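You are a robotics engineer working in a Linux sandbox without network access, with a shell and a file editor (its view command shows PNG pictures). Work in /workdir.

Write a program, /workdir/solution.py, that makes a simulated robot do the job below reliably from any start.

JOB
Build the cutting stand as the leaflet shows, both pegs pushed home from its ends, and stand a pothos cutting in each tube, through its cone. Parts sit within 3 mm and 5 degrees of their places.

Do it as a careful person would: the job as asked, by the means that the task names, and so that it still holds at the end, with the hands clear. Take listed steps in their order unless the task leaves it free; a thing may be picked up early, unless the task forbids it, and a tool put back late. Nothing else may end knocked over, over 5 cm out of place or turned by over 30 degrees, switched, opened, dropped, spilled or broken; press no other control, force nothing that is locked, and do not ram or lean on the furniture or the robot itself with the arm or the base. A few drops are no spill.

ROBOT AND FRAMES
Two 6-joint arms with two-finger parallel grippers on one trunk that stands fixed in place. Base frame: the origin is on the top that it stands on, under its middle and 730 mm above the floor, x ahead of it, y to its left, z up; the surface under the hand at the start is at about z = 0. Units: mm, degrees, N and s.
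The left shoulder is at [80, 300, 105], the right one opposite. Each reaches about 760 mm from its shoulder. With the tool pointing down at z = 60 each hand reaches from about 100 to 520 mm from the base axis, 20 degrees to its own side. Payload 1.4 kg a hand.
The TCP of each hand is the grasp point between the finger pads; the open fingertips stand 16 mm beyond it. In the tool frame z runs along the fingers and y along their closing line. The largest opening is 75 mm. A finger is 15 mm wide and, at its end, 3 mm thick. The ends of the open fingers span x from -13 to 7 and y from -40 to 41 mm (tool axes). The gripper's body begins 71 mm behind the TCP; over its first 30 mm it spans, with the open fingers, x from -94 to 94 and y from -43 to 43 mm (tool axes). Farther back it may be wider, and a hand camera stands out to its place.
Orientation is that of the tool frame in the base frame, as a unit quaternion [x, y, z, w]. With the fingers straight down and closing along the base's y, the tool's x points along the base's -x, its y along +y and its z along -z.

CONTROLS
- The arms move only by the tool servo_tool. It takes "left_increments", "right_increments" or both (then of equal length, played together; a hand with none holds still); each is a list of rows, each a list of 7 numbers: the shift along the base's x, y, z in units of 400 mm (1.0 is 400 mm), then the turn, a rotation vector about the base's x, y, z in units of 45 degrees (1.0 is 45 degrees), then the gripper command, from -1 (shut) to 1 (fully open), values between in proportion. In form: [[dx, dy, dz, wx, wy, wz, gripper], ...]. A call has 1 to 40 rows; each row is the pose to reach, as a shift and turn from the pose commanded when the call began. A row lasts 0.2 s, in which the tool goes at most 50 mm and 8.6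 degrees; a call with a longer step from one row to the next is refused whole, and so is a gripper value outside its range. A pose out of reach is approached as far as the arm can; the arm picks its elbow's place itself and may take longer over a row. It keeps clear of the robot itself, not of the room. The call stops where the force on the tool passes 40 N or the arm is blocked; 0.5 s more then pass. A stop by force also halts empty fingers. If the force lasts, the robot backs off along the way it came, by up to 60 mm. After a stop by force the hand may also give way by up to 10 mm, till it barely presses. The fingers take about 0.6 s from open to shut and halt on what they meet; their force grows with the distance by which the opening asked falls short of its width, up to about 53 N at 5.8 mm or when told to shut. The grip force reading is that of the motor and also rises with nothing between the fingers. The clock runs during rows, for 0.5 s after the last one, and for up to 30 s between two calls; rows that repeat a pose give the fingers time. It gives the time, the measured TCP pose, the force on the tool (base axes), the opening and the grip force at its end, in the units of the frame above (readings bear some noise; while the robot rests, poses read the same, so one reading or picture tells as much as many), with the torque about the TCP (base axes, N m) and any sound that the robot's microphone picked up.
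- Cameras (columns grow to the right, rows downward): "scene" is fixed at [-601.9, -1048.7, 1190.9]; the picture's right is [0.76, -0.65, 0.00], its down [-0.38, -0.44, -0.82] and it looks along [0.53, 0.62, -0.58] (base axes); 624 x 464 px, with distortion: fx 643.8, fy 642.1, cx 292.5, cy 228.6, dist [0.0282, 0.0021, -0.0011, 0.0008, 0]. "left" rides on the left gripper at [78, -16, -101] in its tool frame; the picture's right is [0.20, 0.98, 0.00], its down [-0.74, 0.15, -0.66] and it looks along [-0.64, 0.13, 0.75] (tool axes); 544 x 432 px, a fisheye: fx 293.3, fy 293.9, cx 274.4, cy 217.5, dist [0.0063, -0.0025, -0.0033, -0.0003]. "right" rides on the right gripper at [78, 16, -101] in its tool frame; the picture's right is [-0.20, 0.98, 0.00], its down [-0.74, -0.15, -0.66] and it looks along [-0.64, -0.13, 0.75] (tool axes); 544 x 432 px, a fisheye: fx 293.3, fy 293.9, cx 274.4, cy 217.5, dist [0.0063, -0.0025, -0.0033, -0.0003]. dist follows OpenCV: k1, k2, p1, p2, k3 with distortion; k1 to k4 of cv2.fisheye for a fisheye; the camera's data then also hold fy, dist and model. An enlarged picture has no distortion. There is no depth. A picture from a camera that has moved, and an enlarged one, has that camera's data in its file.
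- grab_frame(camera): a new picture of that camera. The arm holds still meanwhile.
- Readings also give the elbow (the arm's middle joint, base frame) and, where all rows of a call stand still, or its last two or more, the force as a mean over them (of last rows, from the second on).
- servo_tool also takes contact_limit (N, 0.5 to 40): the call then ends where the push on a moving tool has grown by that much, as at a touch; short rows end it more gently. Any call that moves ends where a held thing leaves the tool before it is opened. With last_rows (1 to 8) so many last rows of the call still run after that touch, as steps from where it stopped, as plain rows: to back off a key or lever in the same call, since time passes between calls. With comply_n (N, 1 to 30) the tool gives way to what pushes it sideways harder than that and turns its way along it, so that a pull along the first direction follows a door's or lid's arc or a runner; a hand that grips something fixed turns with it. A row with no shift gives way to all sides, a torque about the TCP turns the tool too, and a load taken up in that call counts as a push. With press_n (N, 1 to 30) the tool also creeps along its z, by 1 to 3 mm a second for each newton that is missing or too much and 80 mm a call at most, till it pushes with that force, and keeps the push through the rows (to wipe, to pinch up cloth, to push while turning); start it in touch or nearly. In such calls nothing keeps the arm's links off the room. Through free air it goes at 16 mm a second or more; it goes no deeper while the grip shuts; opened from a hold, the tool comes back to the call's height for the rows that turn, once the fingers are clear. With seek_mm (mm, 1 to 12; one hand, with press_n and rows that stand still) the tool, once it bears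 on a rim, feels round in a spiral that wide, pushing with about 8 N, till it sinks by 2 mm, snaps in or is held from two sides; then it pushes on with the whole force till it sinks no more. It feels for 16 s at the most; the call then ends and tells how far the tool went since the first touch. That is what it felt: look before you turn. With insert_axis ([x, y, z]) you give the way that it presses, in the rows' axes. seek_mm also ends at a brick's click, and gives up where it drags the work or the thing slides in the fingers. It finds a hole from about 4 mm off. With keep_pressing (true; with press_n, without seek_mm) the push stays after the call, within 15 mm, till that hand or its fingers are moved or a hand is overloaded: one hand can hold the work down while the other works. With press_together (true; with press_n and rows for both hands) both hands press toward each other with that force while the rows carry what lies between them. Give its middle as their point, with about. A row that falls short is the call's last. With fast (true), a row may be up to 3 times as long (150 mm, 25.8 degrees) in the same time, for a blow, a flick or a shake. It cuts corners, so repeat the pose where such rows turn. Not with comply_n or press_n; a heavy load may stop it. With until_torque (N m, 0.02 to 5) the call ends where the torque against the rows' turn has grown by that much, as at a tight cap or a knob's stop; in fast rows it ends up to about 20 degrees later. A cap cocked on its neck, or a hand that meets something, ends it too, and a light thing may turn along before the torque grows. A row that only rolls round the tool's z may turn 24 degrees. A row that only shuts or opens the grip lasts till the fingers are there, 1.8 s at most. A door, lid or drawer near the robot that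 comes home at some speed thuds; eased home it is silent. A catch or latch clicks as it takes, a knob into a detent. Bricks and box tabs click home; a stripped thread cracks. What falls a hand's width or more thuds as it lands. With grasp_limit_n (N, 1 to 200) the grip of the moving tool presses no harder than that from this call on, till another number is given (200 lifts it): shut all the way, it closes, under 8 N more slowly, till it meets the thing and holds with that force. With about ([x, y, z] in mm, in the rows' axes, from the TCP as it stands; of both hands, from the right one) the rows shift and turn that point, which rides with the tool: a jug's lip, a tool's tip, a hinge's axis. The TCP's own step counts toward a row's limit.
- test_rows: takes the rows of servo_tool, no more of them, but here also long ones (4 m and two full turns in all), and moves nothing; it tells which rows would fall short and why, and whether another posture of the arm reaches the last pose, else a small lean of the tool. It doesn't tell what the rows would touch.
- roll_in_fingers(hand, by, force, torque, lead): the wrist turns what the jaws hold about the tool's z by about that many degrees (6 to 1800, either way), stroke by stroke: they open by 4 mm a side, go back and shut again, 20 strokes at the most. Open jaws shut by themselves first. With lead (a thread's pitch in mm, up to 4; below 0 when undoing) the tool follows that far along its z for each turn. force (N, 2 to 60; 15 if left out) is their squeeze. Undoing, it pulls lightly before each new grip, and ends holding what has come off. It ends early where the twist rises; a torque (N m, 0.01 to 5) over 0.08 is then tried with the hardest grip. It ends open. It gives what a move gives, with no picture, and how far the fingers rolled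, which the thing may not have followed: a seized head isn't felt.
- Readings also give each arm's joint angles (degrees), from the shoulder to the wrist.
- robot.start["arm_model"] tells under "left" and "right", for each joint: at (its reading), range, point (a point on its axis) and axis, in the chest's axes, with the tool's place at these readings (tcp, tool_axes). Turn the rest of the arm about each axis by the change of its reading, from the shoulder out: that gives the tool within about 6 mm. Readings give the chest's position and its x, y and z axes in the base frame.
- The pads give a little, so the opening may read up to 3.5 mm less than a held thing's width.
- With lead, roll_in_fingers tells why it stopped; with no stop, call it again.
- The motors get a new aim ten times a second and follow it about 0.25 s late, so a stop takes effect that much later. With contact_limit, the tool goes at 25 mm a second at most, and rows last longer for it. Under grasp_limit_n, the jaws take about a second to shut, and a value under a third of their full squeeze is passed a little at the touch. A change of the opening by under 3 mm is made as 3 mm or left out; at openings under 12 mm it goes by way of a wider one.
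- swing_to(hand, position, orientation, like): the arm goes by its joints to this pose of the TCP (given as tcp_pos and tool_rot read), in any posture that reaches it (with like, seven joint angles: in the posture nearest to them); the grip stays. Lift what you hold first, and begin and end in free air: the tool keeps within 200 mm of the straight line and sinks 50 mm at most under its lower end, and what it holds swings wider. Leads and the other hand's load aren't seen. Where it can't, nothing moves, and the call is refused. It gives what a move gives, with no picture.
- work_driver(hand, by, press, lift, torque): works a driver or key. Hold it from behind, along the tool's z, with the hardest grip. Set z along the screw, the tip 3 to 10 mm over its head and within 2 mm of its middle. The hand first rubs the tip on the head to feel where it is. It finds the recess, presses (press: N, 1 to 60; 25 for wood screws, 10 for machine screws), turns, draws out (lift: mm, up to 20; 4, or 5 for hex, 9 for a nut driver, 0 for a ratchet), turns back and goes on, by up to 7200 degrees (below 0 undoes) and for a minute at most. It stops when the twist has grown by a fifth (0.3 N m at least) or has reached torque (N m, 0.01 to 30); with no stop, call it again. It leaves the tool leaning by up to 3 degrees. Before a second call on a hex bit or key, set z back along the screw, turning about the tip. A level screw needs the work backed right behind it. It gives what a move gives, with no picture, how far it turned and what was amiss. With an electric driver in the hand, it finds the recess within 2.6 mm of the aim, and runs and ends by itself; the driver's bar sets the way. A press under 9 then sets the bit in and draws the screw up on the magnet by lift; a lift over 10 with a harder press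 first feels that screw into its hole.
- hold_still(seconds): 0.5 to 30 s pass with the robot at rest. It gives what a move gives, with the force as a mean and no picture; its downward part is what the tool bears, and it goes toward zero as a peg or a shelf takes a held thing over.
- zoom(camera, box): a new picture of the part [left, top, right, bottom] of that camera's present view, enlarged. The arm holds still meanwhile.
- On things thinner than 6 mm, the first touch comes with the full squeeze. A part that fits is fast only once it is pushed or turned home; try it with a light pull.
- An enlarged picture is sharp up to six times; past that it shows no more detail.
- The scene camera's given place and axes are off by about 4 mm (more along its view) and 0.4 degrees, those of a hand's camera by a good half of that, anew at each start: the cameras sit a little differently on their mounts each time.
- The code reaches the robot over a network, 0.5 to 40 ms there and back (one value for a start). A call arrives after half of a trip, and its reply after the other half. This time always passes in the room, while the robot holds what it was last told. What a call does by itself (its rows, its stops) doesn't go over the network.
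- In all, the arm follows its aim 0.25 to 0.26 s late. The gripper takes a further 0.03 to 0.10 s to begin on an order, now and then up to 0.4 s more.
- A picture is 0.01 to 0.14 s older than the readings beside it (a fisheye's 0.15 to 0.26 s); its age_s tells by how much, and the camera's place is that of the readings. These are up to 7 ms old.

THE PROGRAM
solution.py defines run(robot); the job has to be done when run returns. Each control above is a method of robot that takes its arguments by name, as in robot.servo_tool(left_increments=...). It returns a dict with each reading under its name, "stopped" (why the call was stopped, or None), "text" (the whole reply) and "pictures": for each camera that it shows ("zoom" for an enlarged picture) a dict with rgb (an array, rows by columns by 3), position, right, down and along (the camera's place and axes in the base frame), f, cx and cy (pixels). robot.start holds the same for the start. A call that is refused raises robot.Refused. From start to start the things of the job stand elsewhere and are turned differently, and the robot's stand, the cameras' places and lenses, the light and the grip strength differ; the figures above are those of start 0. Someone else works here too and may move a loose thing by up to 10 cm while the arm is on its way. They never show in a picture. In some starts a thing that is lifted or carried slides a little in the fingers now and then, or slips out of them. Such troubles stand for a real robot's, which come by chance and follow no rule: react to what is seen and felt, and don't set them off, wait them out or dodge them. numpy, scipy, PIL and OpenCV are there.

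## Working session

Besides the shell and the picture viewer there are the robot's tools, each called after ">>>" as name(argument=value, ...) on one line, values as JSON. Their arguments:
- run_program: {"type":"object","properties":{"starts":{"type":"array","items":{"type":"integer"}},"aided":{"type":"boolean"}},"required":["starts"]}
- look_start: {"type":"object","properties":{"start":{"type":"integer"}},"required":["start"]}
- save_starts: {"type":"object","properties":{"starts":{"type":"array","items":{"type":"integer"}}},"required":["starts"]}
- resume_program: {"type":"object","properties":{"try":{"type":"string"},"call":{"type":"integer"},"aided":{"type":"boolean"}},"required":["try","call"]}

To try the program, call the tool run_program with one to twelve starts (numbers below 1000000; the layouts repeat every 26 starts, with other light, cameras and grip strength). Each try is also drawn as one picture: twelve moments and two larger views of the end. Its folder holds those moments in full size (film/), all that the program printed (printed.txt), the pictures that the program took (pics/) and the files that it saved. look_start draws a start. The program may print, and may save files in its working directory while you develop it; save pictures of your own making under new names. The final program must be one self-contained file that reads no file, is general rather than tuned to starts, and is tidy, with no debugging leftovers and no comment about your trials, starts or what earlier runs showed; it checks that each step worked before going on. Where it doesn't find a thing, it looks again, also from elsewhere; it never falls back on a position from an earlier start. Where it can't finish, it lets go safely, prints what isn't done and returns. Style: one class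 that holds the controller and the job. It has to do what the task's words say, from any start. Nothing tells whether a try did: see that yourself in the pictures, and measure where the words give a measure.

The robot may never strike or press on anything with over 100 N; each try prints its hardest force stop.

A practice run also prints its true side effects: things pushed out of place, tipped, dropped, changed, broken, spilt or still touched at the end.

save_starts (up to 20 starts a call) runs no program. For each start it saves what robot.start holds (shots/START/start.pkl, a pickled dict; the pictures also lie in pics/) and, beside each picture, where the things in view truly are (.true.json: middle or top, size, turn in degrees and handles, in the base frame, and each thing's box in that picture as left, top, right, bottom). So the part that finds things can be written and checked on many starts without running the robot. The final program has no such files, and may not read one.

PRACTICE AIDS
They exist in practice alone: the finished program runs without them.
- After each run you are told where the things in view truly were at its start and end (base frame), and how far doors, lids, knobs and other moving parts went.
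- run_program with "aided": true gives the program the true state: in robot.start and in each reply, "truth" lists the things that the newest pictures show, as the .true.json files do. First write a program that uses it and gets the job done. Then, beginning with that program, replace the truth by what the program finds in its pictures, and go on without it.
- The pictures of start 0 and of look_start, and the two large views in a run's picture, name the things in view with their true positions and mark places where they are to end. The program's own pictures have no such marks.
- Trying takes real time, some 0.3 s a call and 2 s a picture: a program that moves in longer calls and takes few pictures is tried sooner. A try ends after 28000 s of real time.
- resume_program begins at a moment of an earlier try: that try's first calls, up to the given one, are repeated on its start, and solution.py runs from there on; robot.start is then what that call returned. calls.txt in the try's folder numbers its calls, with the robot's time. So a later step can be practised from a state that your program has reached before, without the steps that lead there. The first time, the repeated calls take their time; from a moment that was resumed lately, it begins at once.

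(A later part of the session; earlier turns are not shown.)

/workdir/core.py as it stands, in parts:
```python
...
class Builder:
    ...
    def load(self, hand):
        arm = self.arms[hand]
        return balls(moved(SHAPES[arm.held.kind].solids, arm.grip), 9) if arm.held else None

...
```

```bash
cd /workdir; sed -n 1706,2186p core.py
```

```text
    # ------------------------------------------------------------ checking by eye

    def stand(self):
        return [self.board] + [t for t in self.things if t.seat is not None and t.kind != 'cutting']

    def free_seats(self, kind):
        return [seat for seat in STEPS[kind] if not any(t.kind == kind and np.array_equal(t.seat, seat) for t in self.things)]

    def nearest_seat(self, thing):
        return min(self.free_seats(thing.kind), key=lambda seat: norm((self.board.T @ seat - thing.T)[:3, 3]))

    def offset(self, thing, seat):
        """How far a part is short of a seat, and how far beside the way into it."""
        way = ENTRIES[thing.kind]
        poses = inverse(self.board.T @ seat) @ thing.T @ GRIPS[thing.kind][0].symmetry
        off = min((apply(poses, way.foot) - way.foot) @ way.frame[:3, :3], key=lambda off: norm(off).max())
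        return off[:, 2].max(), norm(off[:, :2]).max()

    def host_of(self, thing):
        """The board or the rack, if a part sticks in it."""
        if thing.kind in STEPS:
            way, (gap, aside) = ENTRIES[thing.kind], self.offset(thing, self.nearest_seat(thing))
            if -way.leeway[0] - 2 < gap < way.depth - 2 and aside < way.leeway[1] and thing.T[2, 2] > 0.95:
                return self.board
        return next((t for t in self.things if t.kind == 'rack' and t is not thing and distance(self.solids([t])[0], thing.T[None, :3, 3]) < -3), None)

    def note(self, thing, T):
        """Notes a measured pose, and whether a part has reached its seat; a peg has only once it has been squeezed home."""
        self.put(thing, T)
        thing.lost, thing.host = False, self.host_of(thing)
        if thing.host is self.board and thing.kind != 'peg':
            self.accept(thing)

    def accept(self, thing):
        seat = self.nearest_seat(thing)
        if self.offset(thing, seat)[0] < ENTRIES[thing.kind].leeway[0]:
            thing.seat, thing.T = seat, thing.T if thing.kind == 'cutting' else self.board.T @ seat

    def round_seat(self, seat):
        """Points that span the stand near a seat."""
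        top = corners(self.solids(self.stand()))[:, 2].max()
        return apply(self.board.T, grid(np.clip(seat[0, 3] + np.array([-110, 110]), -200, 200), (-48, 48), (24, top)))

    def sight(self, views, thing, T, doubt, spread=STANDING):
        """A fit for a thing that should be near T, together with what is fixed in it."""
        if thing.kind == 'cutting':
            maps = self.greens(views, thing)
            if thing.host is self.board:
                T = fit_standing_cutting(views, maps, self.board.T @ self.nearest_seat(thing), self.rng)[0]
                return Record(T=T, share=green_share(views, maps, T) - 0.1)
            T, score = fit_lying_cutting(views, maps, T, doubt, self.rng)
            return Record(T=T, share=score - 0.1)
        members = [thing] + [t for t in self.known() if t.host is thing and t.seat is not None and t.kind not in ('tube', 'cutting')]
        form = joined([(SHAPES[t.kind], inverse(thing.T) @ t.T) for t in members]) if members[1:] else SHAPES[thing.kind]
        blockers = self.blockers(*members) + moved(self.solids([t for t in self.things if t.lost and t.host is thing]), np.eye(4), 2)
        if thing.host is self.board and spread is not FALLEN:
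            way, seat = ENTRIES[thing.kind], self.nearest_seat(thing)
            found = locate_along(views, form, self.board.T @ seat, (self.board.T @ seat @ way.frame)[:3, 2] * way.depth, blockers)
        else:
            found = locate(views, form, T, doubt, LOOSE if thing.host and spread is STANDING else spread, blockers)
        found.share *= min(found.count / 25, 1)
        if thing.kind in WARMTHS and not thing.host and warmth(views, form, found.T, blockers) < WARMTHS[thing.kind]:
            found.share /= 2
        return found

    def find_stand(self, views, doubt=5):
        """Notes where exactly the stand stands, if the views show it."""
        found = self.sight(views, self.board, flat(*self.board.T[:2, 3], yaw_of(self.board.T)), doubt)
        seen = found.share > 0.5 and found.count > 60
        if seen:
            self.put(self.board, found.T)
        return seen

    def find_again(self, hand, thing):
        """Looks at a thing from where the hand is and notes where exactly it stands, if it is there."""
        if thing.host is self.board:
            self.find_stand([self.look(hand, self.round_seat(self.nearest_seat(thing)))])
        view = self.look(hand, corners(self.solids([thing])), 18)
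        if thing.kind == 'cutting':
            if thing.views:
                T = self.sight(thing.views + [view, view], thing, thing.T, 1.5).T
                thing.T = T @ turn('z', -untwist(inverse(thing.T) @ T)[5])
            return bool(thing.views) and greenness([view], self.greens([view], thing), thing.T[None])[0] > 0.4
        found = self.sight([view], thing, thing.T, 7)
        if found.share > 0.45:
            self.note(thing, found.T)
        return found.share > 0.45

    def look_closely(self, thing, poses, album=None):
        """Looks from several sides whether a thing is near one of the poses, and notes it there; the album keeps the views."""
        points, in_stand = corners(moved(SHAPES[thing.kind].solids, poses[0])), thing.host is self.board
        if in_stand:
            points = np.vstack([points, self.round_seat(self.nearest_seat(thing))[1::2]])
        views = self.close_views(points, 4 if thing.kind == 'cutting' else 3, self.blockers(thing), 35 if in_stand else 50)
        if album is not None:
            album += views
        if in_stand:
            self.find_stand(views)
        fits = [self.sight(views, thing, T, 5 if thing.kind == 'cutting' else 12) for T in poses]
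        best = max(fits, key=lambda found: found.share)
        if thing.kind in STEPS and thing.kind != 'cutting' and best.share < 0.75:
            best = max([best] + [self.sight(views, thing, T, 12, FALLEN) for T in poses], key=lambda found: found.share - 0.1 * (found is not best))
        if best.share > (0.5 if thing.kind in STEPS else INVENTORY[thing.kind][2]):
            thing.views = views if thing.kind == 'cutting' else None
            self.note(thing, best.T)
        return not thing.lost

    def measured(self, thing):
        """Measures a lying cutting from close by, unless that has been done."""
        if thing.kind == 'cutting' and not thing.views:
            thing.lost = True
            if not self.look_closely(thing, [thing.T]):
                raise RuntimeError('a cutting is not where it was')
        return True

    def search(self, thing, views, region):
        """Looks closely at the places where the views may show a thing, standing or fallen over, on the table or on another thing."""
        tops = {round(SHAPES[t.kind].level + t.T[2, 3]) for t in self.known() if t.kind in ('board', 'rack', 'block', 'rail')
                and self.gap(thing, moved(self.solids([t]), shift(z=-t.T[2, 3]))) < 50}
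        small = thing.kind in TUMBLES
        guesses = [found for base in {0} | (tops if small else set()) for rest in [None] + rests(thing.kind)[1:]
                   for found in self.guesses(thing.kind, views, region, 1, rest, base) if found.share > 0.3]
        guesses = [found.T for found in sorted(guesses, key=lambda found: -found.share)]
        for _ in range(3):
            middles = [apply(T, SHAPES[thing.kind].solids[0].T[:3, 3]) for T in guesses]
            near = [norm(middle - middles[0]) < 35 for middle in middles]
            if guesses and self.look_closely(thing, [T for T, close in zip(guesses, near) if close][:5]):
                return True
            guesses = [T for T, close in zip(guesses, near) if not close]
        return False

    def find_lost(self, thing):
        """Looks for a thing that is not as expected: at its place, where its host has got to, round that place, then all over the table."""
        self.begin_search()
        views = []
        if self.look_closely(thing, [thing.T], views):
            return
        host, thing.host = thing.host, None
        if host:
            host.lost, before = True, host.T
            self.find_lost(host)
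            thing.T = host.T @ inverse(before) @ thing.T
            if norm((host.T - before)[:3, 3]) > 6 and self.look_closely(thing, [thing.T]):
                return
        body = corners(self.solids([thing]))[:, :2]
        for reach, count in ((130, 7), (260, 9), (2000, 25), (2000, 15)):
            region = np.maximum(body.min(0) - reach, TABLE[0]) // CELL * CELL, np.minimum(body.max(0) + reach, TABLE[1])
            views += self.scan(region, count, views)
            if self.search(thing, views, region):
                return
        raise RuntimeError(f'the {thing.kind} cannot be found')

    def sight_cutting_in_hand(self, hand, views, spread):
        """The held cutting's pose in the tool frame, and how well the views bear that out."""
        thing, tool = self.arms[hand].held, self.tool(hand)
        pivot = axes(np.cross(tool[:3, 1], thing.T[:3, 2]), tool[:3, 1], thing.T[:3, 2], tool[:3, 3])
        maps = self.greens(views, thing)
        T = fit_cutting(views, maps, thing.T, pivot, np.array(spread), self.rng)[0]
        return Record(T=inverse(tool) @ T, share=green_share(views, maps, T) - 0.15)

    def note_grip(self, hand, found):
        arm = self.arms[hand]
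        if found.share > 0.45:
            arm.grip, arm.held.T = found.T, self.tool(hand) @ found.T
        return found.share > 0.45

    def check_grip(self, hand):
        """Looks at what the hand holds and notes how it sits between the fingers; of a cutting, this tells only that it is there."""
        arm, tool = self.arms[hand], self.tool(hand)
        thing, form, blockers = arm.held, SHAPES[arm.held.kind], self.blockers(arm.held)
        body, spread = corners(self.solids([thing])), SWIVELLING if thing.kind == 'plate' else SLIDING
        view = self.look(hand, body, 12)
        if thing.kind == 'cutting':
            return self.sight_cutting_in_hand(hand, [view], (1, 0.5, 4, 0.5, 10, 12)).share > 0.45
        fits = [locate_held(view, form, tool, arm.grip, 6, spread, blockers)]
        if fits[0].share < 0.7:
            view = self.look(hand, np.vstack([body, body - (0, 0, 50)]), 20)
            for slid in (0, 18, 36, 54):
                grip = shift(*-slid * tool[2, :3] * (1, 0, 1)) @ arm.grip
                fits.append(locate_held(view, form, tool, grip, 13, spread, blockers))
                fits[-1].share -= 0.04 + slid / 600
                if min(distance(s, np.zeros((1, 3))) for s in moved(form.solids, fits[-1].T)) > 16:
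                    fits.pop()
        return self.note_grip(hand, max(fits, key=lambda found: found.share))

    def witness_grip(self, hand, views):
        """Notes how a thing sits between the fingers, as the other hand's views show it."""
        thing = self.arms[hand].held
        if thing.kind == 'cutting':
            return any(self.note_grip(hand, self.sight_cutting_in_hand(hand, views, spread)) for spread in ((3, 3, 4, 3, 7, 14), (4, 4, 14, 5, 25, 50)))
        found = locate(views, SHAPES[thing.kind], thing.T, 6, SEATED, self.blockers(thing))
        return self.note_grip(hand, Record(T=inverse(self.tool(hand)) @ found.T, share=found.share * min(found.count / 40, 1)))

    def sight_seat(self, move):
        """Measures the held part and the stand; where the hand's own camera cannot see both, the other hand's does."""
        hand, kind, way = move.hand, move.thing.kind, ENTRIES[move.thing.kind]
        lookout = self.board.T @ way.lookout @ inverse(self.board.T) @ self.tool(hand, self.aim_at_seat(move, way.depth + 12))
        self.go_to(hand, lookout)
        self.settle(hand, lookout, tries=1)
        gripped = kind != 'cutting' and self.check_grip(hand)
        if gripped and kind != 'rail' and self.find_stand([self.look(hand, self.round_seat(move.seat))]):
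            return
        points = np.vstack([corners(self.solids([move.thing])), self.round_seat(move.seat)[1::2]])
        for _ in range(2):
            views = self.close_views(points, 3, self.blockers(move.thing), 35)
            gripped, stands = self.witness_grip(hand, views) or gripped, self.find_stand(views)
            if gripped and stands:
                break
        self.park(OTHER[hand])
        if not stands:
            self.board.lost = True
            raise RuntimeError('the stand is not where it was')
        if not gripped:
            raise RuntimeError(f'the {kind} cannot be seen in the hand')

    # ------------------------------------------------------------ handling

    def hover(self, move, T):
        """Brings the open hand to where it begins its way to a grip at T."""
        self.set_fingers(move.hand, move.part.opening)
        self.go_to(move.hand, shift(*move.take.way) @ T)
        self.settle(move.hand, shift(*move.take.way) @ T, tries=1)

    def close_in(self, move, T):
        """Takes the open fingers round a thing; fingertips that belong on the table are set down on it."""
        hand, way = move.hand, unit(move.take.way)
        lowest = apply(T, hand_balls(hand, move.part.opening)[:, :3])[:, 2].min()
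        for back, tolerance in ((20, 1.2), (7 if lowest < 2 else 0, 1.0)):
            self.glide(hand, shift(*back * way) @ T, 30)
            self.settle(hand, shift(*back * way) @ T, tolerance, tries=3)
        if lowest < 2:
            self.glide(hand, shift(z=-lowest - 2) @ T, 12)

    def holds(self, move):
        return -4.5 < self.arms[move.hand].opening - move.part.width < 2.5

    def take(self, move):
        hand, thing, part, arm = move.hand, move.thing, move.part, self.arms[move.hand]
        self.hover(move, thing.T @ move.grip)
        if not self.find_again(hand, thing):
            thing.lost = True
            raise RuntimeError(f'the {thing.kind} is not where it was')
        if thing.seat is not None:
            return
        thing.lost = True
        self.close_in(move, thing.T @ move.grip)
        self.set_fingers(hand, 0, grasp_limit_n=part.force)
        if not self.holds(move):
            self.let_go(hand, part.opening, move.take.way)
            raise RuntimeError(f'the fingers missed the {thing.kind}')
        off = untwist(inverse(self.tool(hand)) @ thing.T @ move.grip) * (1, 0, 1, 0, 1, 0)
        arm.held, arm.move, arm.grip = thing, move, twist(off) @ inverse(move.grip)
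        thing.host, thing.views, thing.lost = None, None, False
        self.glide(hand, move.take.stations[-1] @ inverse(move.take.stations[0]) @ self.tool(hand))
        if not (self.check_grip(hand) or self.holds(move)):
            self.lose(hand)

    def let_go(self, hand, opening, way):
        self.arms[hand].held = None
        self.command(hand, np.tile(self.arms[hand].read, (2, 1)))
        self.set_fingers(hand, opening)
        self.glide(hand, shift(*way) @ self.tool(hand))
        self.settle(hand, self.tool(hand), tries=1)

    def release(self, move, T):
        """Lets go of a thing that should now rest at T, and looks whether it does."""
        thing = move.thing
        thing.T, thing.lost, thing.host = T, True, None if move.seat is None else self.board
        self.let_go(move.hand, move.part.opening, move.leave.way)
        if thing.kind != 'cutting':
            self.find_again(move.hand, thing)
            thing.lost |= move.seat is not None and thing.seat is None and thing.kind != 'peg'

    def to_tool(self, move):
        """The tool's pose in the frame of the place that the held thing is to take; a cutting may take it with any roll."""
        T = move.turn @ inverse(self.arms[move.hand].grip)
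        return turn('z', -untwist(T @ inverse(move.turn @ move.grip))[5]) @ T if move.thing.kind == 'cutting' else T

    def set_down(self, move):
        hand, place = move.hand, move.leave.stations[0]
        self.go_to(hand, move.leave.stations[-1] @ self.to_tool(move))
        self.check_grip(hand)
        T = place @ self.to_tool(move)
        self.glide(hand, shift(z=12) @ T)
        self.settle(hand, shift(z=12) @ T, 2)
        self.glide(hand, shift(z=-2) @ T, 15)
        move.thing.moves += 1
        self.release(move, place @ move.turn)

    def put_away(self, hand):
        """Sets down a thing that could not be brought to where it was meant to go; if nowhere else, then where it came from."""
        arm = self.arms[hand]
        move, thing = arm.move, arm.held
        self.back_out(move)
        part = Record(**{**vars(move.part), 'grips': inverse(arm.grip)[None], 'cost': np.zeros(1), 'symmetry': np.eye(4)[None]})
        takes = {h: Record(cost=np.array([0 if h == hand else np.inf]), turn=np.eye(4)[None], way=[move.take.way], stations=move.take.stations)
                 for h in SIDE}
        thing.T = move.take.stations[0].copy()
        arm.move = self.places_for(thing, part, takes) or Record(**{**vars(move), 'leave': move.take, 'turn': np.eye(4), 'seat': None})
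        self.set_down(arm.move)

    # ------------------------------------------------------------ fitting

    def aim_at_seat(self, move, gap, x=0.0, y=0.0, tilt=0.0, push_x=0.0, push_y=0.0, push=0.0):
        """The postures for the held part so far short of its seat, with its foot so far aside, so tilted and so pushed.

        x and y run away from the wrist. A part that is deep in its hole swings about the rim.
        """
        kind, way, to_tool = move.thing.kind, ENTRIES[move.thing.kind], self.to_tool(move)
        sx, sy = np.where((inverse(way.frame) @ move.turn @ move.grip)[:2, 2] < 0, -1, 1)
        swing = np.degrees((way.depth - gap > 45) / np.maximum(way.depth - gap, 1))
        aside = shift(sx * x, sy * y) @ turn('y', sx * (way.tilt[0] * tilt - swing * x)) @ turn('x', sy * (swing * y - way.tilt[1] * tilt))
        force = np.stack(np.broadcast_arrays(sx * push_x, sy * push_y, -push), -1) @ (self.board.T @ move.seat @ way.frame)[:3, :3].T
        poses = self.before_seat(kind, move.seat, gap, aside) @ to_tool
        return self.pressing(move.hand, poses, apply(inverse(to_tool), way.foot).mean(0), force)

    def left_to_go(self, move):
        return self.offset(move.thing, move.seat)[0]

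    def line_up(self, move, *aim):
        """Brings the held part, in free air, exactly before its seat."""
        self.follow(move.hand, self.aim_at_seat(move, *np.transpose([aim])), 40)
        foot = apply(inverse(self.to_tool(move)), ENTRIES[move.thing.kind].foot)
        self.settle(move.hand, self.tool(move.hand, self.aim_at_seat(move, *aim)), 1.2, foot)

    def feel_in(self, move, error):
        """Sets the held part on the rim of its seat and slides it to where it drops in."""
        hand, way = move.hand, ENTRIES[move.thing.kind]
        rim, (x, y) = way.depth, way.slides[0, :2] + error
        self.line_up(move, rim + 10, x, y, 1)
        path = [(rim + 10, x, y, 1, 0, 0, 0), (rim - 1, x, y, 1, 0, 0, 0)]
        for gap, (dx, dy, push_x, push_y) in zip(np.linspace(rim - 1, rim - 3, len(way.slides)), way.slides):
            path.append((gap, dx + error[0], dy + error[1], 1, push_x, push_y, way.push))
        path.append((rim - 6, 0, 0, 0.3, 0, 0, way.push / 2))
        self.follow(hand, self.aim_at_seat(move, *np.transpose(path)), way.speed)
        self.wiggle(hand, self.aim_at_seat(move, rim - 7, push=way.push / 2))
        return self.left_to_go(move) < rim - 4

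    def push_in(self, move):
        """Works a part that has found its seat in all the way, with more force where it sticks."""
        hand, kind, way = move.hand, move.thing.kind, ENTRIES[move.thing.kind]
        gaps = np.linspace(way.depth - 7, way.last, int(np.ceil((way.depth - 7 - way.last) / 20)) + 1)
        for start, goal in zip(gaps, gaps[1:]):
            self.wiggle(hand, self.aim_at_seat(move, np.linspace(start, goal, len(GENTLE))))
            for push in way.push * np.array([1, 2]):
                if self.left_to_go(move) > goal + (4 if goal > way.last else 1.5) or (goal == 0 and push == way.push):
                    self.wiggle(hand, self.aim_at_seat(move, max(goal, self.left_to_go(move) - 3), push=push))
            if kind == 'rail':
                self.check_grip(hand)
        return self.left_to_go(move) < {'rail': 10, 'peg': 23}.get(kind, 3)

    def lower_in(self, move, error):
        """Lowers a round part into its seat and stirs it, under a light push, where it catches."""
        hand, way = move.hand, ENTRIES[move.thing.kind]
        gap = way.depth + 8
        self.line_up(move, gap, *error)
        for goal in (way.depth - 8, way.last) if move.thing.kind == 'tube' else (way.last,):
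            self.follow(hand, self.aim_at_seat(move, np.linspace(gap, goal, 8)), 25)
            for k in range(13):
                x, y = min(k * 1.5, 2 + k / 4) * np.array([np.cos(1.3 * k), np.sin(1.3 * k)])
                self.wiggle(hand, self.aim_at_seat(move, max(goal, self.left_to_go(move) - 3), x, y, 0, x / 6, y / 6, way.push), GENTLE[5:])
                if self.left_to_go(move) < goal + 2.5:
                    break
            else:
                return False
            gap = goal
        self.wiggle(hand, self.aim_at_seat(move, way.last, push=way.push / 2), GENTLE[7:])
        return True

    def back_out(self, move):
        """Draws the held part out of its seat, if it is in or at it."""
        if move.seat is not None:
            (gap, aside), hover = self.offset(move.thing, move.seat), ENTRIES[move.thing.kind].depth + 12
            if gap < hover - 3 and aside < 40:
                out = (self.board.T @ move.seat @ ENTRIES[move.thing.kind].frame)[:3, 2]
                self.glide(move.hand, shift(*(hover - gap) * out) @ self.tool(move.hand), 25)

    def mount(self, move):
        kind, way = move.thing.kind, ENTRIES[move.thing.kind]
        for attempt in range(8):
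            self.sight_seat(move)
            error = self.rng.normal(size=2) * min(attempt / 2, 1.2)
            if self.feel_in(move, error) and self.push_in(move) if len(way.slides) else self.lower_in(move, error):
                return self.release(move, self.before_seat(kind, move.seat, self.left_to_go(move) if kind == 'peg' else 0) @ move.turn)
            self.back_out(move)
        raise RuntimeError(f'the {kind} does not go into its seat')

    def squeeze_home(self, peg):
        """Squeezes a peg that sticks in its hole; the opening of the fingers tells whether its head has met the upright."""
        seat = self.nearest_seat(peg)
        stations = (self.board.T @ seat)[None]
        ways = {hand: self.access(hand, peg, SQUEEZE, stations, SQUEEZE.symmetry, usable, self.stand()) for hand, usable in self.usable(SQUEEZE).items()}
        move = self.best_move(peg, SQUEEZE, ways, ways)
        if not move:
            raise RuntimeError('no hand can squeeze the peg home')
        hand, way = move.hand, unit(move.take.way)
        self.hover(move, self.board.T @ seat @ move.grip)
        self.find_stand([self.look(hand, self.round_seat(seat))])
        T, peg.lost = self.board.T @ seat @ move.grip, True
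        self.glide(hand, shift(*8 * way) @ T)
        self.settle(hand, shift(*8 * way) @ T, 1.0)
        self.wiggle(hand, self.reach(hand, shift(*np.outer(way, np.linspace(8, 0, len(GENTLE)))) @ T))
        self.set_fingers(hand, 0, grasp_limit_n=200)
        self.set_fingers(hand, 0)
        home = abs(self.arms[hand].opening - SQUEEZE.width) < 1
        self.let_go(hand, SQUEEZE.opening, move.take.way)
        if not self.find_again(hand, peg):
            self.find_lost(peg)
        if home and peg.host is self.board:
            self.accept(peg)
        if peg.seat is None:
            peg.mishaps += 1
            raise RuntimeError('the peg is not home yet')

    # ------------------------------------------------------------ the job

    def advance(self, kind):
        """Does the next thing that a step needs."""
        holding, lost = [hand for hand in SIDE if self.arms[hand].held], [t for t in self.things if t.lost]
        if holding:
            return self.put_away(holding[0])
        if not self.board:
            return self.survey()
        if lost:
            return self.find_lost(lost[0])
        if not self.loose(kind):
            return self.take_stock()
        self.searching = False
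        for peg in self.loose('peg'):
            if peg.host is self.board:
                return self.squeeze_home(peg)
        move = self.next_move(kind, self.free_seats(kind))
        if not move:
            raise RuntimeError(f'no {kind} can be brought to its seat')
        move.thing.mishaps += 1
        self.take(move)
        if self.arms[move.hand].held:
            self.set_down(move) if move.seat is None else self.mount(move)
        move.thing.mishaps -= 1

    def step(self, kind):
        """Works at a step until all its seats are filled; False if troubles do not end."""
        troubles = 0
        for _ in range(12 * len(STEPS[kind]) + 20):
            if not self.free_seats(kind) or troubles > 6 + 2 * len(STEPS[kind]):
                break
            try:
                self.advance(kind)
            except Exception as trouble:
                troubles += 1
                print(f'{kind}: {trouble}')
        return not self.free_seats(kind)

    def lay_down(self, hand):
        """Lowers what the hand holds until it bears on something, and lets go."""
        arm = self.arms[hand]
        a = self.solve(hand, shift(z=-np.arange(0, 600, 4)) @ self.tool(hand))
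        a = a[:np.cumprod(self.slack(hand, a) > -1).sum()]
        gaps = self.clearance(hand, a, self.obstacles(hand), load=self.load(hand))
        self.follow(hand, a[:np.cumprod(gaps > 0).sum() + 1], 30)
        self.let_go(hand, arm.move.part.opening, (0, 0, HOVER))

    def finish(self):
        """Frees the hands and takes them clear of everything."""
        for hand, arm in self.arms.items():
            for action in (self.put_away, self.lay_down, self.park):
                try:
                    if arm.held or action == self.park:
                        action(hand)
                except Exception as trouble:
                    print(trouble)

    def work(self):
        done = all(self.step(kind) for kind in STEPS)
        self.finish()
        left = [f'{len(self.free_seats(kind))} x {kind}' for kind in STEPS if self.free_seats(kind)]
        print('The stand is built and the cuttings stand in it.' if done else 'Not done: ' + ', '.join(left))


def run(robot):
    Builder(robot).work()
```

```bash
cd /workdir; python3 - <<'E'
import numpy as np
np.set_printoptions(precision=1,suppress=True,linewidth=200)
R=np.load('tmp/mix.npy')
m=(R[:,12]>35)&(R[:,8]>1.5)
print('start from lim | open t | ask moving open F t stop')
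print(R[m][:,[0,1,2,4,6,8,10,11,12,13,14]][:64])
n=(R[:,8]>1.5)&(R[:,8]<3.2)&(R[:,12]<1.5)
print('free', n.sum())
E
grep -h "left the tool" runs/029_start104/log.txt | head -2 | cut -c1-700; grep "=== take" runs/029_*/log.txt | cut -c1-170 | grep -v "tilt 8[45]"; grep -m2 CHECK runs/029_start104/log.txt
```

```text
start from lim | open t | ask moving open F t stop
[[104.   12.    7.   12.2   1.6   2.3   1.    2.3  53.1   1.6   1. ]
 [104.    7.5   7.    6.5   1.4   2.8   1.    2.3  52.6   1.8   0. ]
 [104.   15.  200.   15.2   1.6   2.4   0.    1.9  52.1   1.    1. ]
 [104.   15.    7.   14.8   1.3   2.4   1.    1.9  52.7   1.8   0. ]
 [104.   15.  200.   15.2   1.6   2.    0.    1.9  53.1   1.2   1. ]
 [104.   12.  200.   12.2   1.6   2.2   0.    1.9  52.7   1.    1. ]
 [104.   12.  200.   12.2   1.6   2.    1.    1.9  53.    1.3   1. ]
 [104.   12.    7.   12.2   1.4   2.6   0.    1.5  53.1   2.    0. ]
 [104.   22.  200.   21.7   1.6   2.5   1.    1.5  52.9   2.    0. ]
 [104.    7.5   7.    7.2   1.4   2.6   1.    1.5  52.8   1.5   0. ]
 [104.    7.5   7.    6.8   1.5   2.8   0.    1.9  53.2   2.2   1. ]
 [104.   12.  200.   12.2   1.5   2.3   0.    1.9  53.    1.1   1. ]
 [104.   22.    7.   22.    1.5   2.    0.    2.7  46.9   2.2   1. ]
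 [104.   12.  200.   12.2   1.3   1.7   0.    1.5  53.    1.4   1. ]
 [104.    7.5 200.    7.2   1.5   1.6   1.    1.5  52.8   1.6   1. ]
 [104.   15.  200.   15.2   1.6   2.1   1.    1.5  53.    1.1   1. ]
 [108.    9.  200.    9.8   1.5   2.9   0.    3.1  57.1   1.3   1. ]
 [111.   22.  200.   21.6   1.6   2.4   0.    2.6  52.3   1.7   0. ]
 [111.   12.  200.   11.9   1.3   3.    1.    2.6  51.1   1.7   0. ]
 [111.   22.    7.   22.2   1.5   2.3   0.    2.4  46.9   2.    1. ]
 [111.   12.  200.   12.5   1.3   2.7   1.    2.2  51.8   1.1   1. ]
 [111.   15.  200.   14.8   1.6   2.7   1.    2.   52.1   1.7   1. ]
 [111.    9.  200.    9.6   1.5   2.7   0.    2.2  52.7   1.6   1. ]
 [111.   22.  200.   21.7   1.6   2.5   0.    1.9  51.7   1.7   1. ]
 [111.   22.  200.   21.7   1.5   3.    1.    2.   51.6   2.4   0. ]
 [111.   15.    7.   14.9   1.5   2.    1.    1.9  52.1   1.8   1. ]
 [111.    7.5 200.    7.4   1.3   2.    1.    1.6  52.2   2.    1. ]
 [112.   22.  200.   22.4   1.3   4.    0.    2.7  50.9   1.8   0. ]
 [112.   12.  200.   12.7   1.6   2.7   0.    2.7  59.1   1.    1. ]
 [112.    7.5 200.    7.8   1.3   2.8   1.    1.9  58.5   2.1   1. ]
 [113.    9.  200.    9.9   1.5   2.8   0.    2.6  46.9   1.4   1. ]
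 [130.    9.  200.    8.1   1.3   3.9   1.    3.   49.    1.3   1. ]
 [130.   12.  200.   11.9   1.5   3.2   0.    2.7  49.5   1.1   1. ]
 [130.   15.    7.   15.4   1.5   2.7   0.    2.4  52.7   1.8   1. ]
 [130.    9.  200.    8.4   1.4   1.8   0.    1.9  53.4   1.9   1. ]
 [130.    9.    7.   10.    1.5   2.5   1.    1.9  52.8   1.8   0. ]
 [130.   22.    7.   21.9   1.5   1.6   0.    1.9  53.2   3.1   0. ]
 [130.   22.    7.   21.6   1.6   2.2   0.    1.9  52.5   1.8   1. ]
 [130.   22.    7.   22.4   1.5   2.6   1.    1.9  52.2   2.1   0. ]
 [130.    9.  200.    8.4   1.5   2.3   0.    1.6  53.9   2.    0. ]
 [130.   12.  200.   12.4   1.6   1.9   1.    1.6  52.2   1.1   1. ]
 [130.   15.  200.   15.1   1.5   2.    0.    1.6  52.2   1.2   1. ]
 [130.   12.  200.   12.4   1.5   1.8   0.    1.6  53.1   1.2   1. ]
 [138.    7.5 200.    6.5   1.3   1.9   1.    1.8  58.6   1.4   1. ]]
free 210
[272 607s] REPLY servo_tool tcp [342.3, 280.6, 44.7] [159.4, -583.5, 372.8] {'grasp_limit_n': 200} stopped in row 2 (left hand): the held thing left the tool; the commanded pose is now the measured one ['stopped in row 2 (left hand): the held thing left the tool; the commanded pose is now the measured one']
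[280 623s] REPLY servo_tool tcp [342.1, 281.0, 44.8] [159.5, -583.5, 372.7] {'grasp_limit_n': 200} stopped in row 2 (left hand): the held thing left the tool; the commanded pose is now the measured one ['stopped in row 2 (left hand): the held thing left the tool; the commanded pose is now the measured one']
runs/029_start104/log.txt:[258 580s] === take 21 P4 (287.8,154.5,6.9 yaw -29.8 tilt 81.1) left[0] cost 6.8 seat -36 tcp [  8. -11. 142.] lean 90 a [  4.  -8. 133.  39.  -
runs/029_start108/log.txt:[296 661s] === take 22 mix (484.4,63.2,2.7 yaw 57.4 tilt 79.1) right[0] cost 3.4 seat -36 tcp [ -4.   0. 142.] lean 90 a [ 59.  35.  96.   3.   
runs/029_start111/log.txt:[199 485s] === take 21 L9 (386.6,236.9,27.6 yaw -14.0 tilt 86.2) left[0] cost 3.3 seat -36 tcp [ -4.  -2. 142.] lean 90 a [ 19.  18. 104.  44.  
runs/029_start111/log.txt:[251 579s] === take 23 L3 (407.0,398.7,2.7 yaw 89.1 tilt 78.8) left[0] cost 4.3 seat -36 tcp [ -4.  -3. 145.] lean 60 a [ 23. -18. 142.  33.  -0
runs/029_start112/log.txt:[244 577s] === take 23 P8-3.5 (298.6,277.3,2.7 yaw 47.2 tilt 78.9) left[0] cost 3.6 seat -36 tcp [ -3.  -4. 143.] lean 75 a [ 47. -18. 141.  58.
runs/029_start112/log.txt:[307 674s] === take 22 mix (384.5,151.1,27.0 yaw 23.0 tilt 86.3) left[0] cost 4.4 seat -36 tcp [ -5.  -3. 143.] lean 75 a [ 11. -10. 139.  36.  
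runs/029_start112/log.txt:[513 989s] === take 21 L9 (440.8,489.3,5.7 yaw -145.2 tilt 91.1) left[0] cost 5.7 seat -36 tcp [ 10.   9. 142.] lean 90 a [ 51.  40.  76.  65.  
runs/029_start113/log.txt:[501 820s] === take 23 P1.5 (670.5,344.2,2.7 yaw 164.9 tilt 78.8) left[0] cost 3.4 seat -36 tcp [ -1.  -5. 143.] lean 75 a [-13.  43.  77.  33. 
runs/029_start130/log.txt:[195 498s] === take 21 L3 (45.5,468.3,2.7 yaw -23.0 tilt 83.8) left[0] cost 4.1 seat -36 tcp [ -4.  -0. 142.] lean 90 a [ 40. -14. 140.  51.   5
runs/029_start130/log.txt:[246 593s] === take 23 P8-3.5 (287.6,155.1,9.1 yaw -29.0 tilt 81.6) left[0] cost 6.5 seat -36 tcp [  7. -11. 142.] lean 90 a [  5.  -7. 132.  39
runs/029_start131/log.txt:[309 675s] === take 23 mix (535.8,545.6,2.7 yaw -163.6 tilt 77.2) left[0] cost 7.4 seat -36 tcp [ -1. -11. 142.] lean 90 a [12. 28. 95. 28. 14. 
runs/029_start134/log.txt:[197 459s] === take 21 L5 (237.1,348.1,2.7 yaw -25.6 tilt 83.9) left[0] cost 2.9 seat -36 tcp [ -4.   0. 142.] lean 90 a [-13.  11. 116.  48.   
runs/029_start134/log.txt:[297 634s] === take 22 mix (485.5,62.4,2.7 yaw 56.7 tilt 78.7) right[0] cost 3.3 seat -36 tcp [ -4.  -0. 142.] lean 90 a [ 59.  34.  97.   3.   
runs/029_start138/log.txt:[245 583s] === take 22 P1.5 (297.6,276.8,2.7 yaw 47.8 tilt 79.0) left[0] cost 3.6 seat -36 tcp [ -3.  -4. 143.] lean 75 a [ 47. -18. 141.  58.  
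runs/029_start138/log.txt:[295 666s] === take 23 mix (383.3,149.2,28.0 yaw 22.6 tilt 86.8) left[0] cost 4.4 seat -36 tcp [ -5.  -2. 143.] lean 75 a [ 11. -10. 139.  36.  
runs/029_start138/log.txt:[500 954s] === take 21 L9 (440.0,489.4,5.0 yaw -144.2 tilt 90.8) left[0] cost 5.7 seat -36 tcp [ 10.   9. 142.] lean 90 a [ 51.  39.  77.  64.  
```

```bash
cd /workdir; head -3 runs/029_start112/calls.txt; sed -n 244,256p runs/029_start112/calls.txt | cut -c1-200; grep -n "^\[2[45][0-9] " runs/029_start112/log.txt | cut -c1-200 | head -20; cat runs/029_start112/printed.txt; echo; sed -n 199,212p runs/029_start111/calls.txt | cut -c1-150;  cat runs/029_start111/printed.txt
```

```text
1 2.8 s servo_tool
2 5.4 s servo_tool
3 9.6 s servo_tool
244 471.9 s zoom
245 474.8 s servo_tool
246 482.8 s servo_tool
247 486.7 s servo_tool
248 486.8 s zoom
249 489.2 s servo_tool
250 493.2 s servo_tool
251 494.9 s servo_tool
252 498.8 s servo_tool
253 502.8 s servo_tool
254 506.7 s servo_tool
255 508.1 s servo_tool
256 509.4 s servo_tool
58:[244 576s] fit_cutting 4 pic 21 score 0.87 [ 0.1  1.2 -0.1 -0.  -0.1 -8. ] (298.6,277.3,1.7 yaw 47.2 tilt 78.9)
59:[244 577s] === take 23 P8-3.5 (298.6,277.3,2.7 yaw 47.2 tilt 78.9) left[0] cost 3.6 seat -36 tcp [ -3.  -4. 143.] lean 75 a [ 47. -18. 141.  58.   3. -82.]
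60:[245 579s] set_fingers left 22 -> 22.1 force 0.1
61:[247 586s] settle True [ 0.3  0.6 -0.3] rot [ 0.1  0.1 -0.2]
62:[248 588s] fit_cutting 6 pic 22 score 0.88 [ 0.5  0.6 -0.3  0.   0.1  0.1] (298.7,277.2,2.0 yaw 47.2 tilt 78.9)
63:[250 592s] settle True [-0.8  0.5  0.2] rot [0.2 0.4 0.2]
64:[254 600s] settle False [-0.2 -2.7 -0.5] rot [-0.3  0.1 -0.3]
L5 [176. 563.] [7, 8, 19, 9, 8, 8, 7, 7, 8, 24, 7, 8]
P8-3.5 [216. 356.] [9, 8, 6, 6, 51, 5, 4, 0, 6, 3, 3, 5]
mix [332. 250.] 
L9 [390. 591.] [10, 10, 11, 10, 6, 7, 10, 10, 6, 7, 11, 6]

199 373.1 s zoom
200 376.5 s servo_tool
201 381.9 s servo_tool
202 385.8 s servo_tool
203 385.9 s zoom
204 388.4 s servo_tool
205 392.3 s servo_tool
206 396.2 s servo_tool
207 400.2 s servo_tool
208 401.9 s servo_tool
209 405.9 s servo_tool
210 407.2 s servo_tool
211 409.6 s servo_tool
212 411.1 s servo_tool
L9 [404. 350.] [11, 10, 10, 10, 10, 5, 10, 12, 10, 11, 11, 11]
L3 [293. 403.] [6, 6, 6, 6, 6, 5, 8, 6, 5, 2, 6, 6]
mix [521. 590.] 
Traceback (most recent call last):
  File "solution.py", line 2342, in run
    b.hover(m, t.T @ m.grip); b.find_again(h, t); b.close_in(m, t.T @ m.grip)
    ~~~~~~~^^^^^^^^^^^^^^^^^
  File "solution.py", line 1927, in hover
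    self.go_to(move.hand, shift(*move.take.way) @ T)
    ~~~~~~~~~~^^^^^^^^^^^^^^^^^^^^^^^^^^^^^^^^^^^^^^
  File "solution.py", line 1184, in go_to
    if not (self.park(OTHER[hand]) and self.go(hand, self.reach(hand, T))):
                                       ~~~~~~~^^^^^^^^^^^^^^^^^^^^^^^^^^^
  File "solution.py", line 2241, in g
    r = f(self, *a, **k); m = show(self, r, *a, **k)
  File "solution.py", line 1180, in go
    self.follow(hand, way[0], np.clip(5 * way[1], 45, 190))
    ~~~~~~~~~~~^^^^^^^^^^^^^^^^^^^^^^^^^^^^^^^^^^^^^^^^^^^^
  File "solution.py", line 1174, in follow
    self.command(hand, np.array(aims))
    ~~~~~~~~~~~~^^^^^^^^^^^^^^^^^^^^^^
  File "solution.py", line 1127, in command
    self.take_reply(self.robot.servo_tool(**{hand + '_increments': rows[:count].tolist()}, **options))
                    ~~~~~~~~~~~~~~~~~~~~~^^^^^^^^^^^^^^^^^^^^^^^^^^^^^^^^^^^^^^^^^^^^^^^^^^^^^^^^^^^^
  File "solution.py", line 2198, in f
    try: rep = getattr(s.r, k)(**kw)
               ~~~~~~~~~~~~~~~^^^^^^
Refused: row 1 steps farther than a row can; nothing moved
```

```bash
cd /workdir; cat > solution.py <<'E'
import numpy as np
def run(robot):
    h = 'left'; T = [robot.start['time_s']]; out = open('g.txt', 'w', buffering=1)
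    def show(r):
        dt = r['time_s'] - T[0]; T[0] = r['time_s']
        return f"{r[h + '_grip_width']}/{r[h + '_finger_force']}/{dt:.1f}{'!' if r['stopped'] else ''}"
    def ask(a, limit=200, n=4):
        r = robot.servo_tool(**{h + '_increments': [[0] * 6 + [2 * a / 75 - 1]] * n}, grasp_limit_n=limit)
        return show(r), r[h + '_finger_force']
    for a, n, reps in ((5.0, 4, 15), (4.6, 4, 25), (4.0, 1, 25), (3.0, 1, 25), (3.0, 4, 25), (2.2, 4, 20)):
        line = []
        for k in range(reps):
            ask(15); s, f = ask(a, 200, n)
            if f > 25 or '!' in s:
                s += '[' + ' '.join([show(robot.hold_still(seconds=0.5)), ask(a)[0], ask(a)[0]]) + ']'
            line.append(s)
        print(a, n, ' '.join(line), file=out)
    ask(22)
E
```

```text
(no output)
```

>>> resume_program(try="029_start111", call=209)

```text
start 111: the program ran to its end; ended at 854 s after 301 calls; force stops 0; side effects: pc cutting1 broken; picture: runs/030_start111/film.png
truly, at the start (base frame, mm): walnut base board middle [413.0, 50.0, 12.0], turned -90.0 degrees; walnut rail middle [293.0, 110.0, 8.0], turned -91.0 degrees; walnut upright middle [526.0, -246.0, 64.0], turned -87.0 degrees; locking peg middle [168.0, 183.0, 9.0], turned -5.0 degrees; walnut upright middle [529.0, -306.0, 64.0], turned -87.0 degrees; locking peg middle [242.0, -165.0, 9.0], turned 87.0 degrees; brass name plate middle [532.0, -381.0, 28.0], turned -87.0 degrees; glass tube middle [325.0, 469.0, 53.0], turned 165.0 degrees; ceramic cone middle [311.0, -198.0, 15.0], turned -165.0 degrees; pothos cutting middle [297.0, 398.0, 2.0], turned 89.0 degrees; glass tube middle [585.0, 301.0, 53.0], turned -21.0 degrees; ceramic cone middle [180.0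, -245.0, 15.0], turned -66.0 degrees; pothos cutting middle [411.0, 350.0, 14.0], turned -15.0 degrees; glass tube middle [208.0, 531.0, 53.0], turned 17.0 degrees; ceramic cone middle [708.0, -297.0, 15.0], turned -175.0 degrees; pothos cutting middle [529.0, 590.0, 15.0], turned 69.0 degrees
truly, at the end (base frame, mm): walnut base board middle [413.0, 50.0, 12.0], turned -90.0 degrees; walnut rail middle [293.0, 110.0, 8.0], turned -91.0 degrees; walnut upright middle [526.0, -246.0, 64.0], turned -87.0 degrees; locking peg middle [168.0, 183.0, 9.0], turned -5.0 degrees; walnut upright middle [529.0, -306.0, 64.0], turned -87.0 degrees; locking peg middle [242.0, -165.0, 9.0], turned 87.0 degrees; brass name plate middle [532.0, -381.0, 28.0], turned -87.0 degrees; glass tube middle [325.0, 469.0, 53.0], turned 165.0 degrees; ceramic cone middle [311.0, -198.0, 15.0], turned -165.0 degrees; pothos cutting middle [297.0, 398.0, 2.0], turned 89.0 degrees; glass tube middle [585.0, 301.0, 53.0], turned -21.0 degrees; ceramic cone middle [180.0, -245.0, 15.0], turned -66.0 degrees; pothos cutting middle [460.0, 326.0, 3.0], turned 3.0 degrees; glass tube middle [208.0, 531.0, 53.0], turned 17.0 degrees; ceramic cone middle [708.0, -297.0, 15.0], turned -175.0 degrees; pothos cutting middle [529.0, 590.0, 15.0], turned 69.0 degrees
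```

```bash
cd /workdir; cat runs/030_start111/g.txt
```

```text
5.0 4 4.7/3.1/1.6 5.4/0.0/6.1 5.0/0.3/1.5 4.7/3.3/1.5 5.3/0.0/1.5 4.9/0.8/1.6 5.9/0.1/1.6 5.8/0.1/1.5 5.5/0.1/1.5 5.0/1.2/1.5 4.7/3.0/1.6 5.4/0.0/1.6 5.0/0.9/1.5 6.0/0.0/1.5 5.9/0.0/1.5
4.6 4 4.6/4.5/1.2![4.6/3.6/1.0 4.6/3.1/1.4 4.6/3.3/1.3] 4.6/1.4/1.8 5.2/0.0/1.6 4.8/2.2/1.5 4.6/5.2/1.0![4.6/4.0/1.1 4.4/4.0/1.3 4.4/3.1/1.3] 5.0/1.3/6.1 4.7/3.3/1.5![4.6/3.0/1.1 4.6/3.5/1.3 4.6/2.7/1.3] 4.6/2.6/2.1 4.6/2.2/1.7 5.2/0.0/1.6 4.8/2.1/1.6 4.6/4.6/1.5 4.6/1.8/1.7 5.2/0.0/1.5 4.8/2.1/1.6 4.6/4.4/1.6 4.6/1.6/1.7 4.6/1.5/1.7 5.2/0.0/1.7 4.8/2.1/1.6 4.6/5.4/1.6 4.6/1.6/1.7 5.2/0.1/1.5 4.8/2.0/1.5 4.6/4.8/1.6
4.0 1 4.6/7.9/1.0 3.0/45.4/1.1[2.5/43.6/1.1 2.5/42.9/1.3 2.4/42.9/1.3] 4.9/0.1/0.9 3.8/1.4/0.9 4.0/1.3/1.0 4.1/0.0/1.0 4.2/0.2/5.5 4.3/0.1/0.9 4.7/0.1/0.7 3.8/1.6/1.1 3.8/1.6/1.0 3.8/0.5/0.9 4.0/0.7/0.9 4.1/0.8/0.9 4.2/0.2/5.5 4.3/0.0/1.0 4.7/0.1/0.9 3.7/2.1/0.9 3.8/1.5/0.7 3.8/1.3/0.8 4.0/1.2/1.0 4.1/0.3/0.9 4.2/0.2/5.5 4.3/0.0/0.9 4.7/0.1/1.0
3.0 1 2.3/52.0/1.7[2.3/52.5/1.0 2.3/52.4/1.3 2.3/52.6/1.4] 3.4/4.1/1.4 3.5/4.0/1.0 3.4/2.0/1.6![3.5/3.2/1.0 3.5/3.1/1.4 3.5/3.4/1.3] 3.4/0.8/1.3 3.5/1.6/0.9![2.3/51.7/1.0 2.3/52.1/1.4 2.2/51.7/1.3] 3.4/4.7/0.9 3.5/4.5/1.0 3.6/1.8/1.0![2.4/52.2/1.1 3.5/2.7/1.3 3.5/3.5/1.3] 3.6/1.5/1.0![2.2/51.6/1.1 2.2/51.8/1.3 2.2/52.1/1.3] 3.4/5.1/0.9 3.5/4.0/0.7 3.7/1.4/0.9![3.8/0.3/1.1 2.3/52.2/1.3 2.3/52.4/1.4] 2.8/0.0/0.9 3.4/0.0/0.9 2.8/0.0/0.9 3.4/0.1/1.0 2.9/0.0/1.0 3.8/0.0/0.9 3.6/0.0/0.9 3.2/0.1/0.9 2.3/0.1/1.0 2.8/0.1/1.0 3.4/0.1/0.9 2.6/0.1/0.9
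3.0 4 3.2/0.1/1.3 2.4/0.0/1.6 2.9/0.1/1.6 3.7/0.1/1.5 3.4/0.0/1.5 2.9/0.1/1.3 3.7/0.1/1.6 3.4/0.1/1.6 2.8/0.0/1.5 3.7/0.0/1.5 3.4/0.0/1.5 2.8/0.1/1.6 3.5/0.1/1.6 3.1/0.2/1.5 2.2/0.0/1.5 2.4/0.1/1.5 2.8/0.1/1.6 3.4/0.1/1.6 2.9/0.2/1.5 3.7/0.1/1.5 3.4/0.0/1.5 2.9/0.1/1.6 3.7/0.1/1.6 3.5/0.1/1.5 2.9/0.0/1.5
2.2 4 1.8/0.0/1.5 1.6/0.1/1.6 1.3/0.0/1.6 2.6/0.0/1.5 3.1/0.0/1.5 2.3/0.0/1.5 2.6/0.0/1.6 3.1/0.1/1.6 2.3/0.0/1.5 2.5/0.0/1.5 3.0/0.1/1.3 2.2/0.1/1.6 2.2/0.1/1.6 2.4/0.1/1.5 2.8/0.0/1.5 1.6/0.1/1.5 1.2/0.1/1.6 2.4/0.0/1.6 2.8/0.1/1.5 1.6/0.0/1.5
```

```bash
cd /workdir; cat > solution.py <<'E'
import numpy as np
def run(robot):
    h = 'left'; T = [robot.start['time_s']]; out = open('g.txt', 'w', buffering=1); rng = np.random.default_rng(1)
    home = np.array(robot.start[h + '_tcp_pos'])
    def show(r):
        dt = r['time_s'] - T[0]; T[0] = r['time_s']
        return f"{r[h + '_grip_width']}/{r[h + '_finger_force']}/{dt:.1f}{'!' if r['stopped'] else ''}"
    def ask(a, moves=np.zeros((4, 3))):
        r = robot.servo_tool(**{h + '_increments': [[*(np.array(m) / 400), 0, 0, 0, 2 * a / 75 - 1] for m in moves]})
        return show(r), r[h + '_finger_force'], r
    for a, s0, reps in ((4.8, 15, 25), (4.6, 22, 25), (4.6, 9, 25), (4.4, 15, 25)):
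        line = []
        for k in range(reps):
            o = ask(s0)[2][h + '_grip_width']; s, f, _ = ask(a); line.append(f'{o}>{s}')
        print(a, s0, ' '.join(line), file=out)
    for rep in range(3):
        for k in range(20):
            ask(15); s, f, r = ask(4.6)
            if f > (3.5, 2.0, 4.2)[rep]: break
        line = [s, ask(4.6, [(0, 0, 4 * k) for k in range(1, 11)])[0]]
        for k in range(20):
            line.append(ask(4.6, list(rng.normal(size=(12, 3)) * 4) + [(0, 0, 0)])[0])
        for k in range(3):
            s, f, r = ask(4.6, [(0, 0, 0)]); d = home - r[h + '_tcp_pos']
            line.append(ask(4.6, [d * k / 10 for k in range(1, 11)])[0])
        print('carry', ' '.join(line), file=out)
    ask(22)
E
```

```text
(no output)
```

>>> resume_program(try="029_start111", call=209)

```text
start 111: the program ran to its end; ended at 1097 s after 332 calls; force stops 0; side effects: none; picture: runs/031_start111/film.png
truly, at the start (base frame, mm): walnut base board middle [413.0, 50.0, 12.0], turned -90.0 degrees; walnut rail middle [293.0, 110.0, 8.0], turned -91.0 degrees; walnut upright middle [526.0, -246.0, 64.0], turned -87.0 degrees; locking peg middle [168.0, 183.0, 9.0], turned -5.0 degrees; walnut upright middle [529.0, -306.0, 64.0], turned -87.0 degrees; locking peg middle [242.0, -165.0, 9.0], turned 87.0 degrees; brass name plate middle [532.0, -381.0, 28.0], turned -87.0 degrees; glass tube middle [325.0, 469.0, 53.0], turned 165.0 degrees; ceramic cone middle [311.0, -198.0, 15.0], turned -165.0 degrees; pothos cutting middle [297.0, 398.0, 2.0], turned 89.0 degrees; glass tube middle [585.0, 301.0, 53.0], turned -21.0 degrees; ceramic cone middle [180.0, -245.0, 15.0], turned -66.0 degrees; pothos cutting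 middle [411.0, 350.0, 14.0], turned -15.0 degrees; glass tube middle [208.0, 531.0, 53.0], turned 17.0 degrees; ceramic cone middle [708.0, -297.0, 15.0], turned -175.0 degrees; pothos cutting middle [529.0, 590.0, 15.0], turned 69.0 degrees
truly, at the end (base frame, mm): walnut base board middle [413.0, 50.0, 12.0], turned -90.0 degrees; walnut rail middle [293.0, 110.0, 8.0], turned -91.0 degrees; walnut upright middle [526.0, -246.0, 64.0], turned -87.0 degrees; locking peg middle [168.0, 183.0, 9.0], turned -5.0 degrees; walnut upright middle [529.0, -306.0, 64.0], turned -87.0 degrees; locking peg middle [242.0, -165.0, 9.0], turned 87.0 degrees; brass name plate middle [532.0, -381.0, 28.0], turned -87.0 degrees; glass tube middle [325.0, 469.0, 53.0], turned 165.0 degrees; ceramic cone middle [311.0, -198.0, 15.0], turned -165.0 degrees; pothos cutting middle [297.0, 398.0, 2.0], turned 89.0 degrees; glass tube middle [585.0, 301.0, 53.0], turned -21.0 degrees; ceramic cone middle [180.0, -245.0, 15.0], turned -66.0 degrees; pothos cutting middle [410.0, 348.0, 14.0], turned -17.0 degrees; glass tube middle [208.0, 531.0, 53.0], turned 17.0 degrees; ceramic cone middle [708.0, -297.0, 15.0], turned -175.0 degrees; pothos cutting middle [529.0, 590.0, 15.0], turned 69.0 degrees
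```

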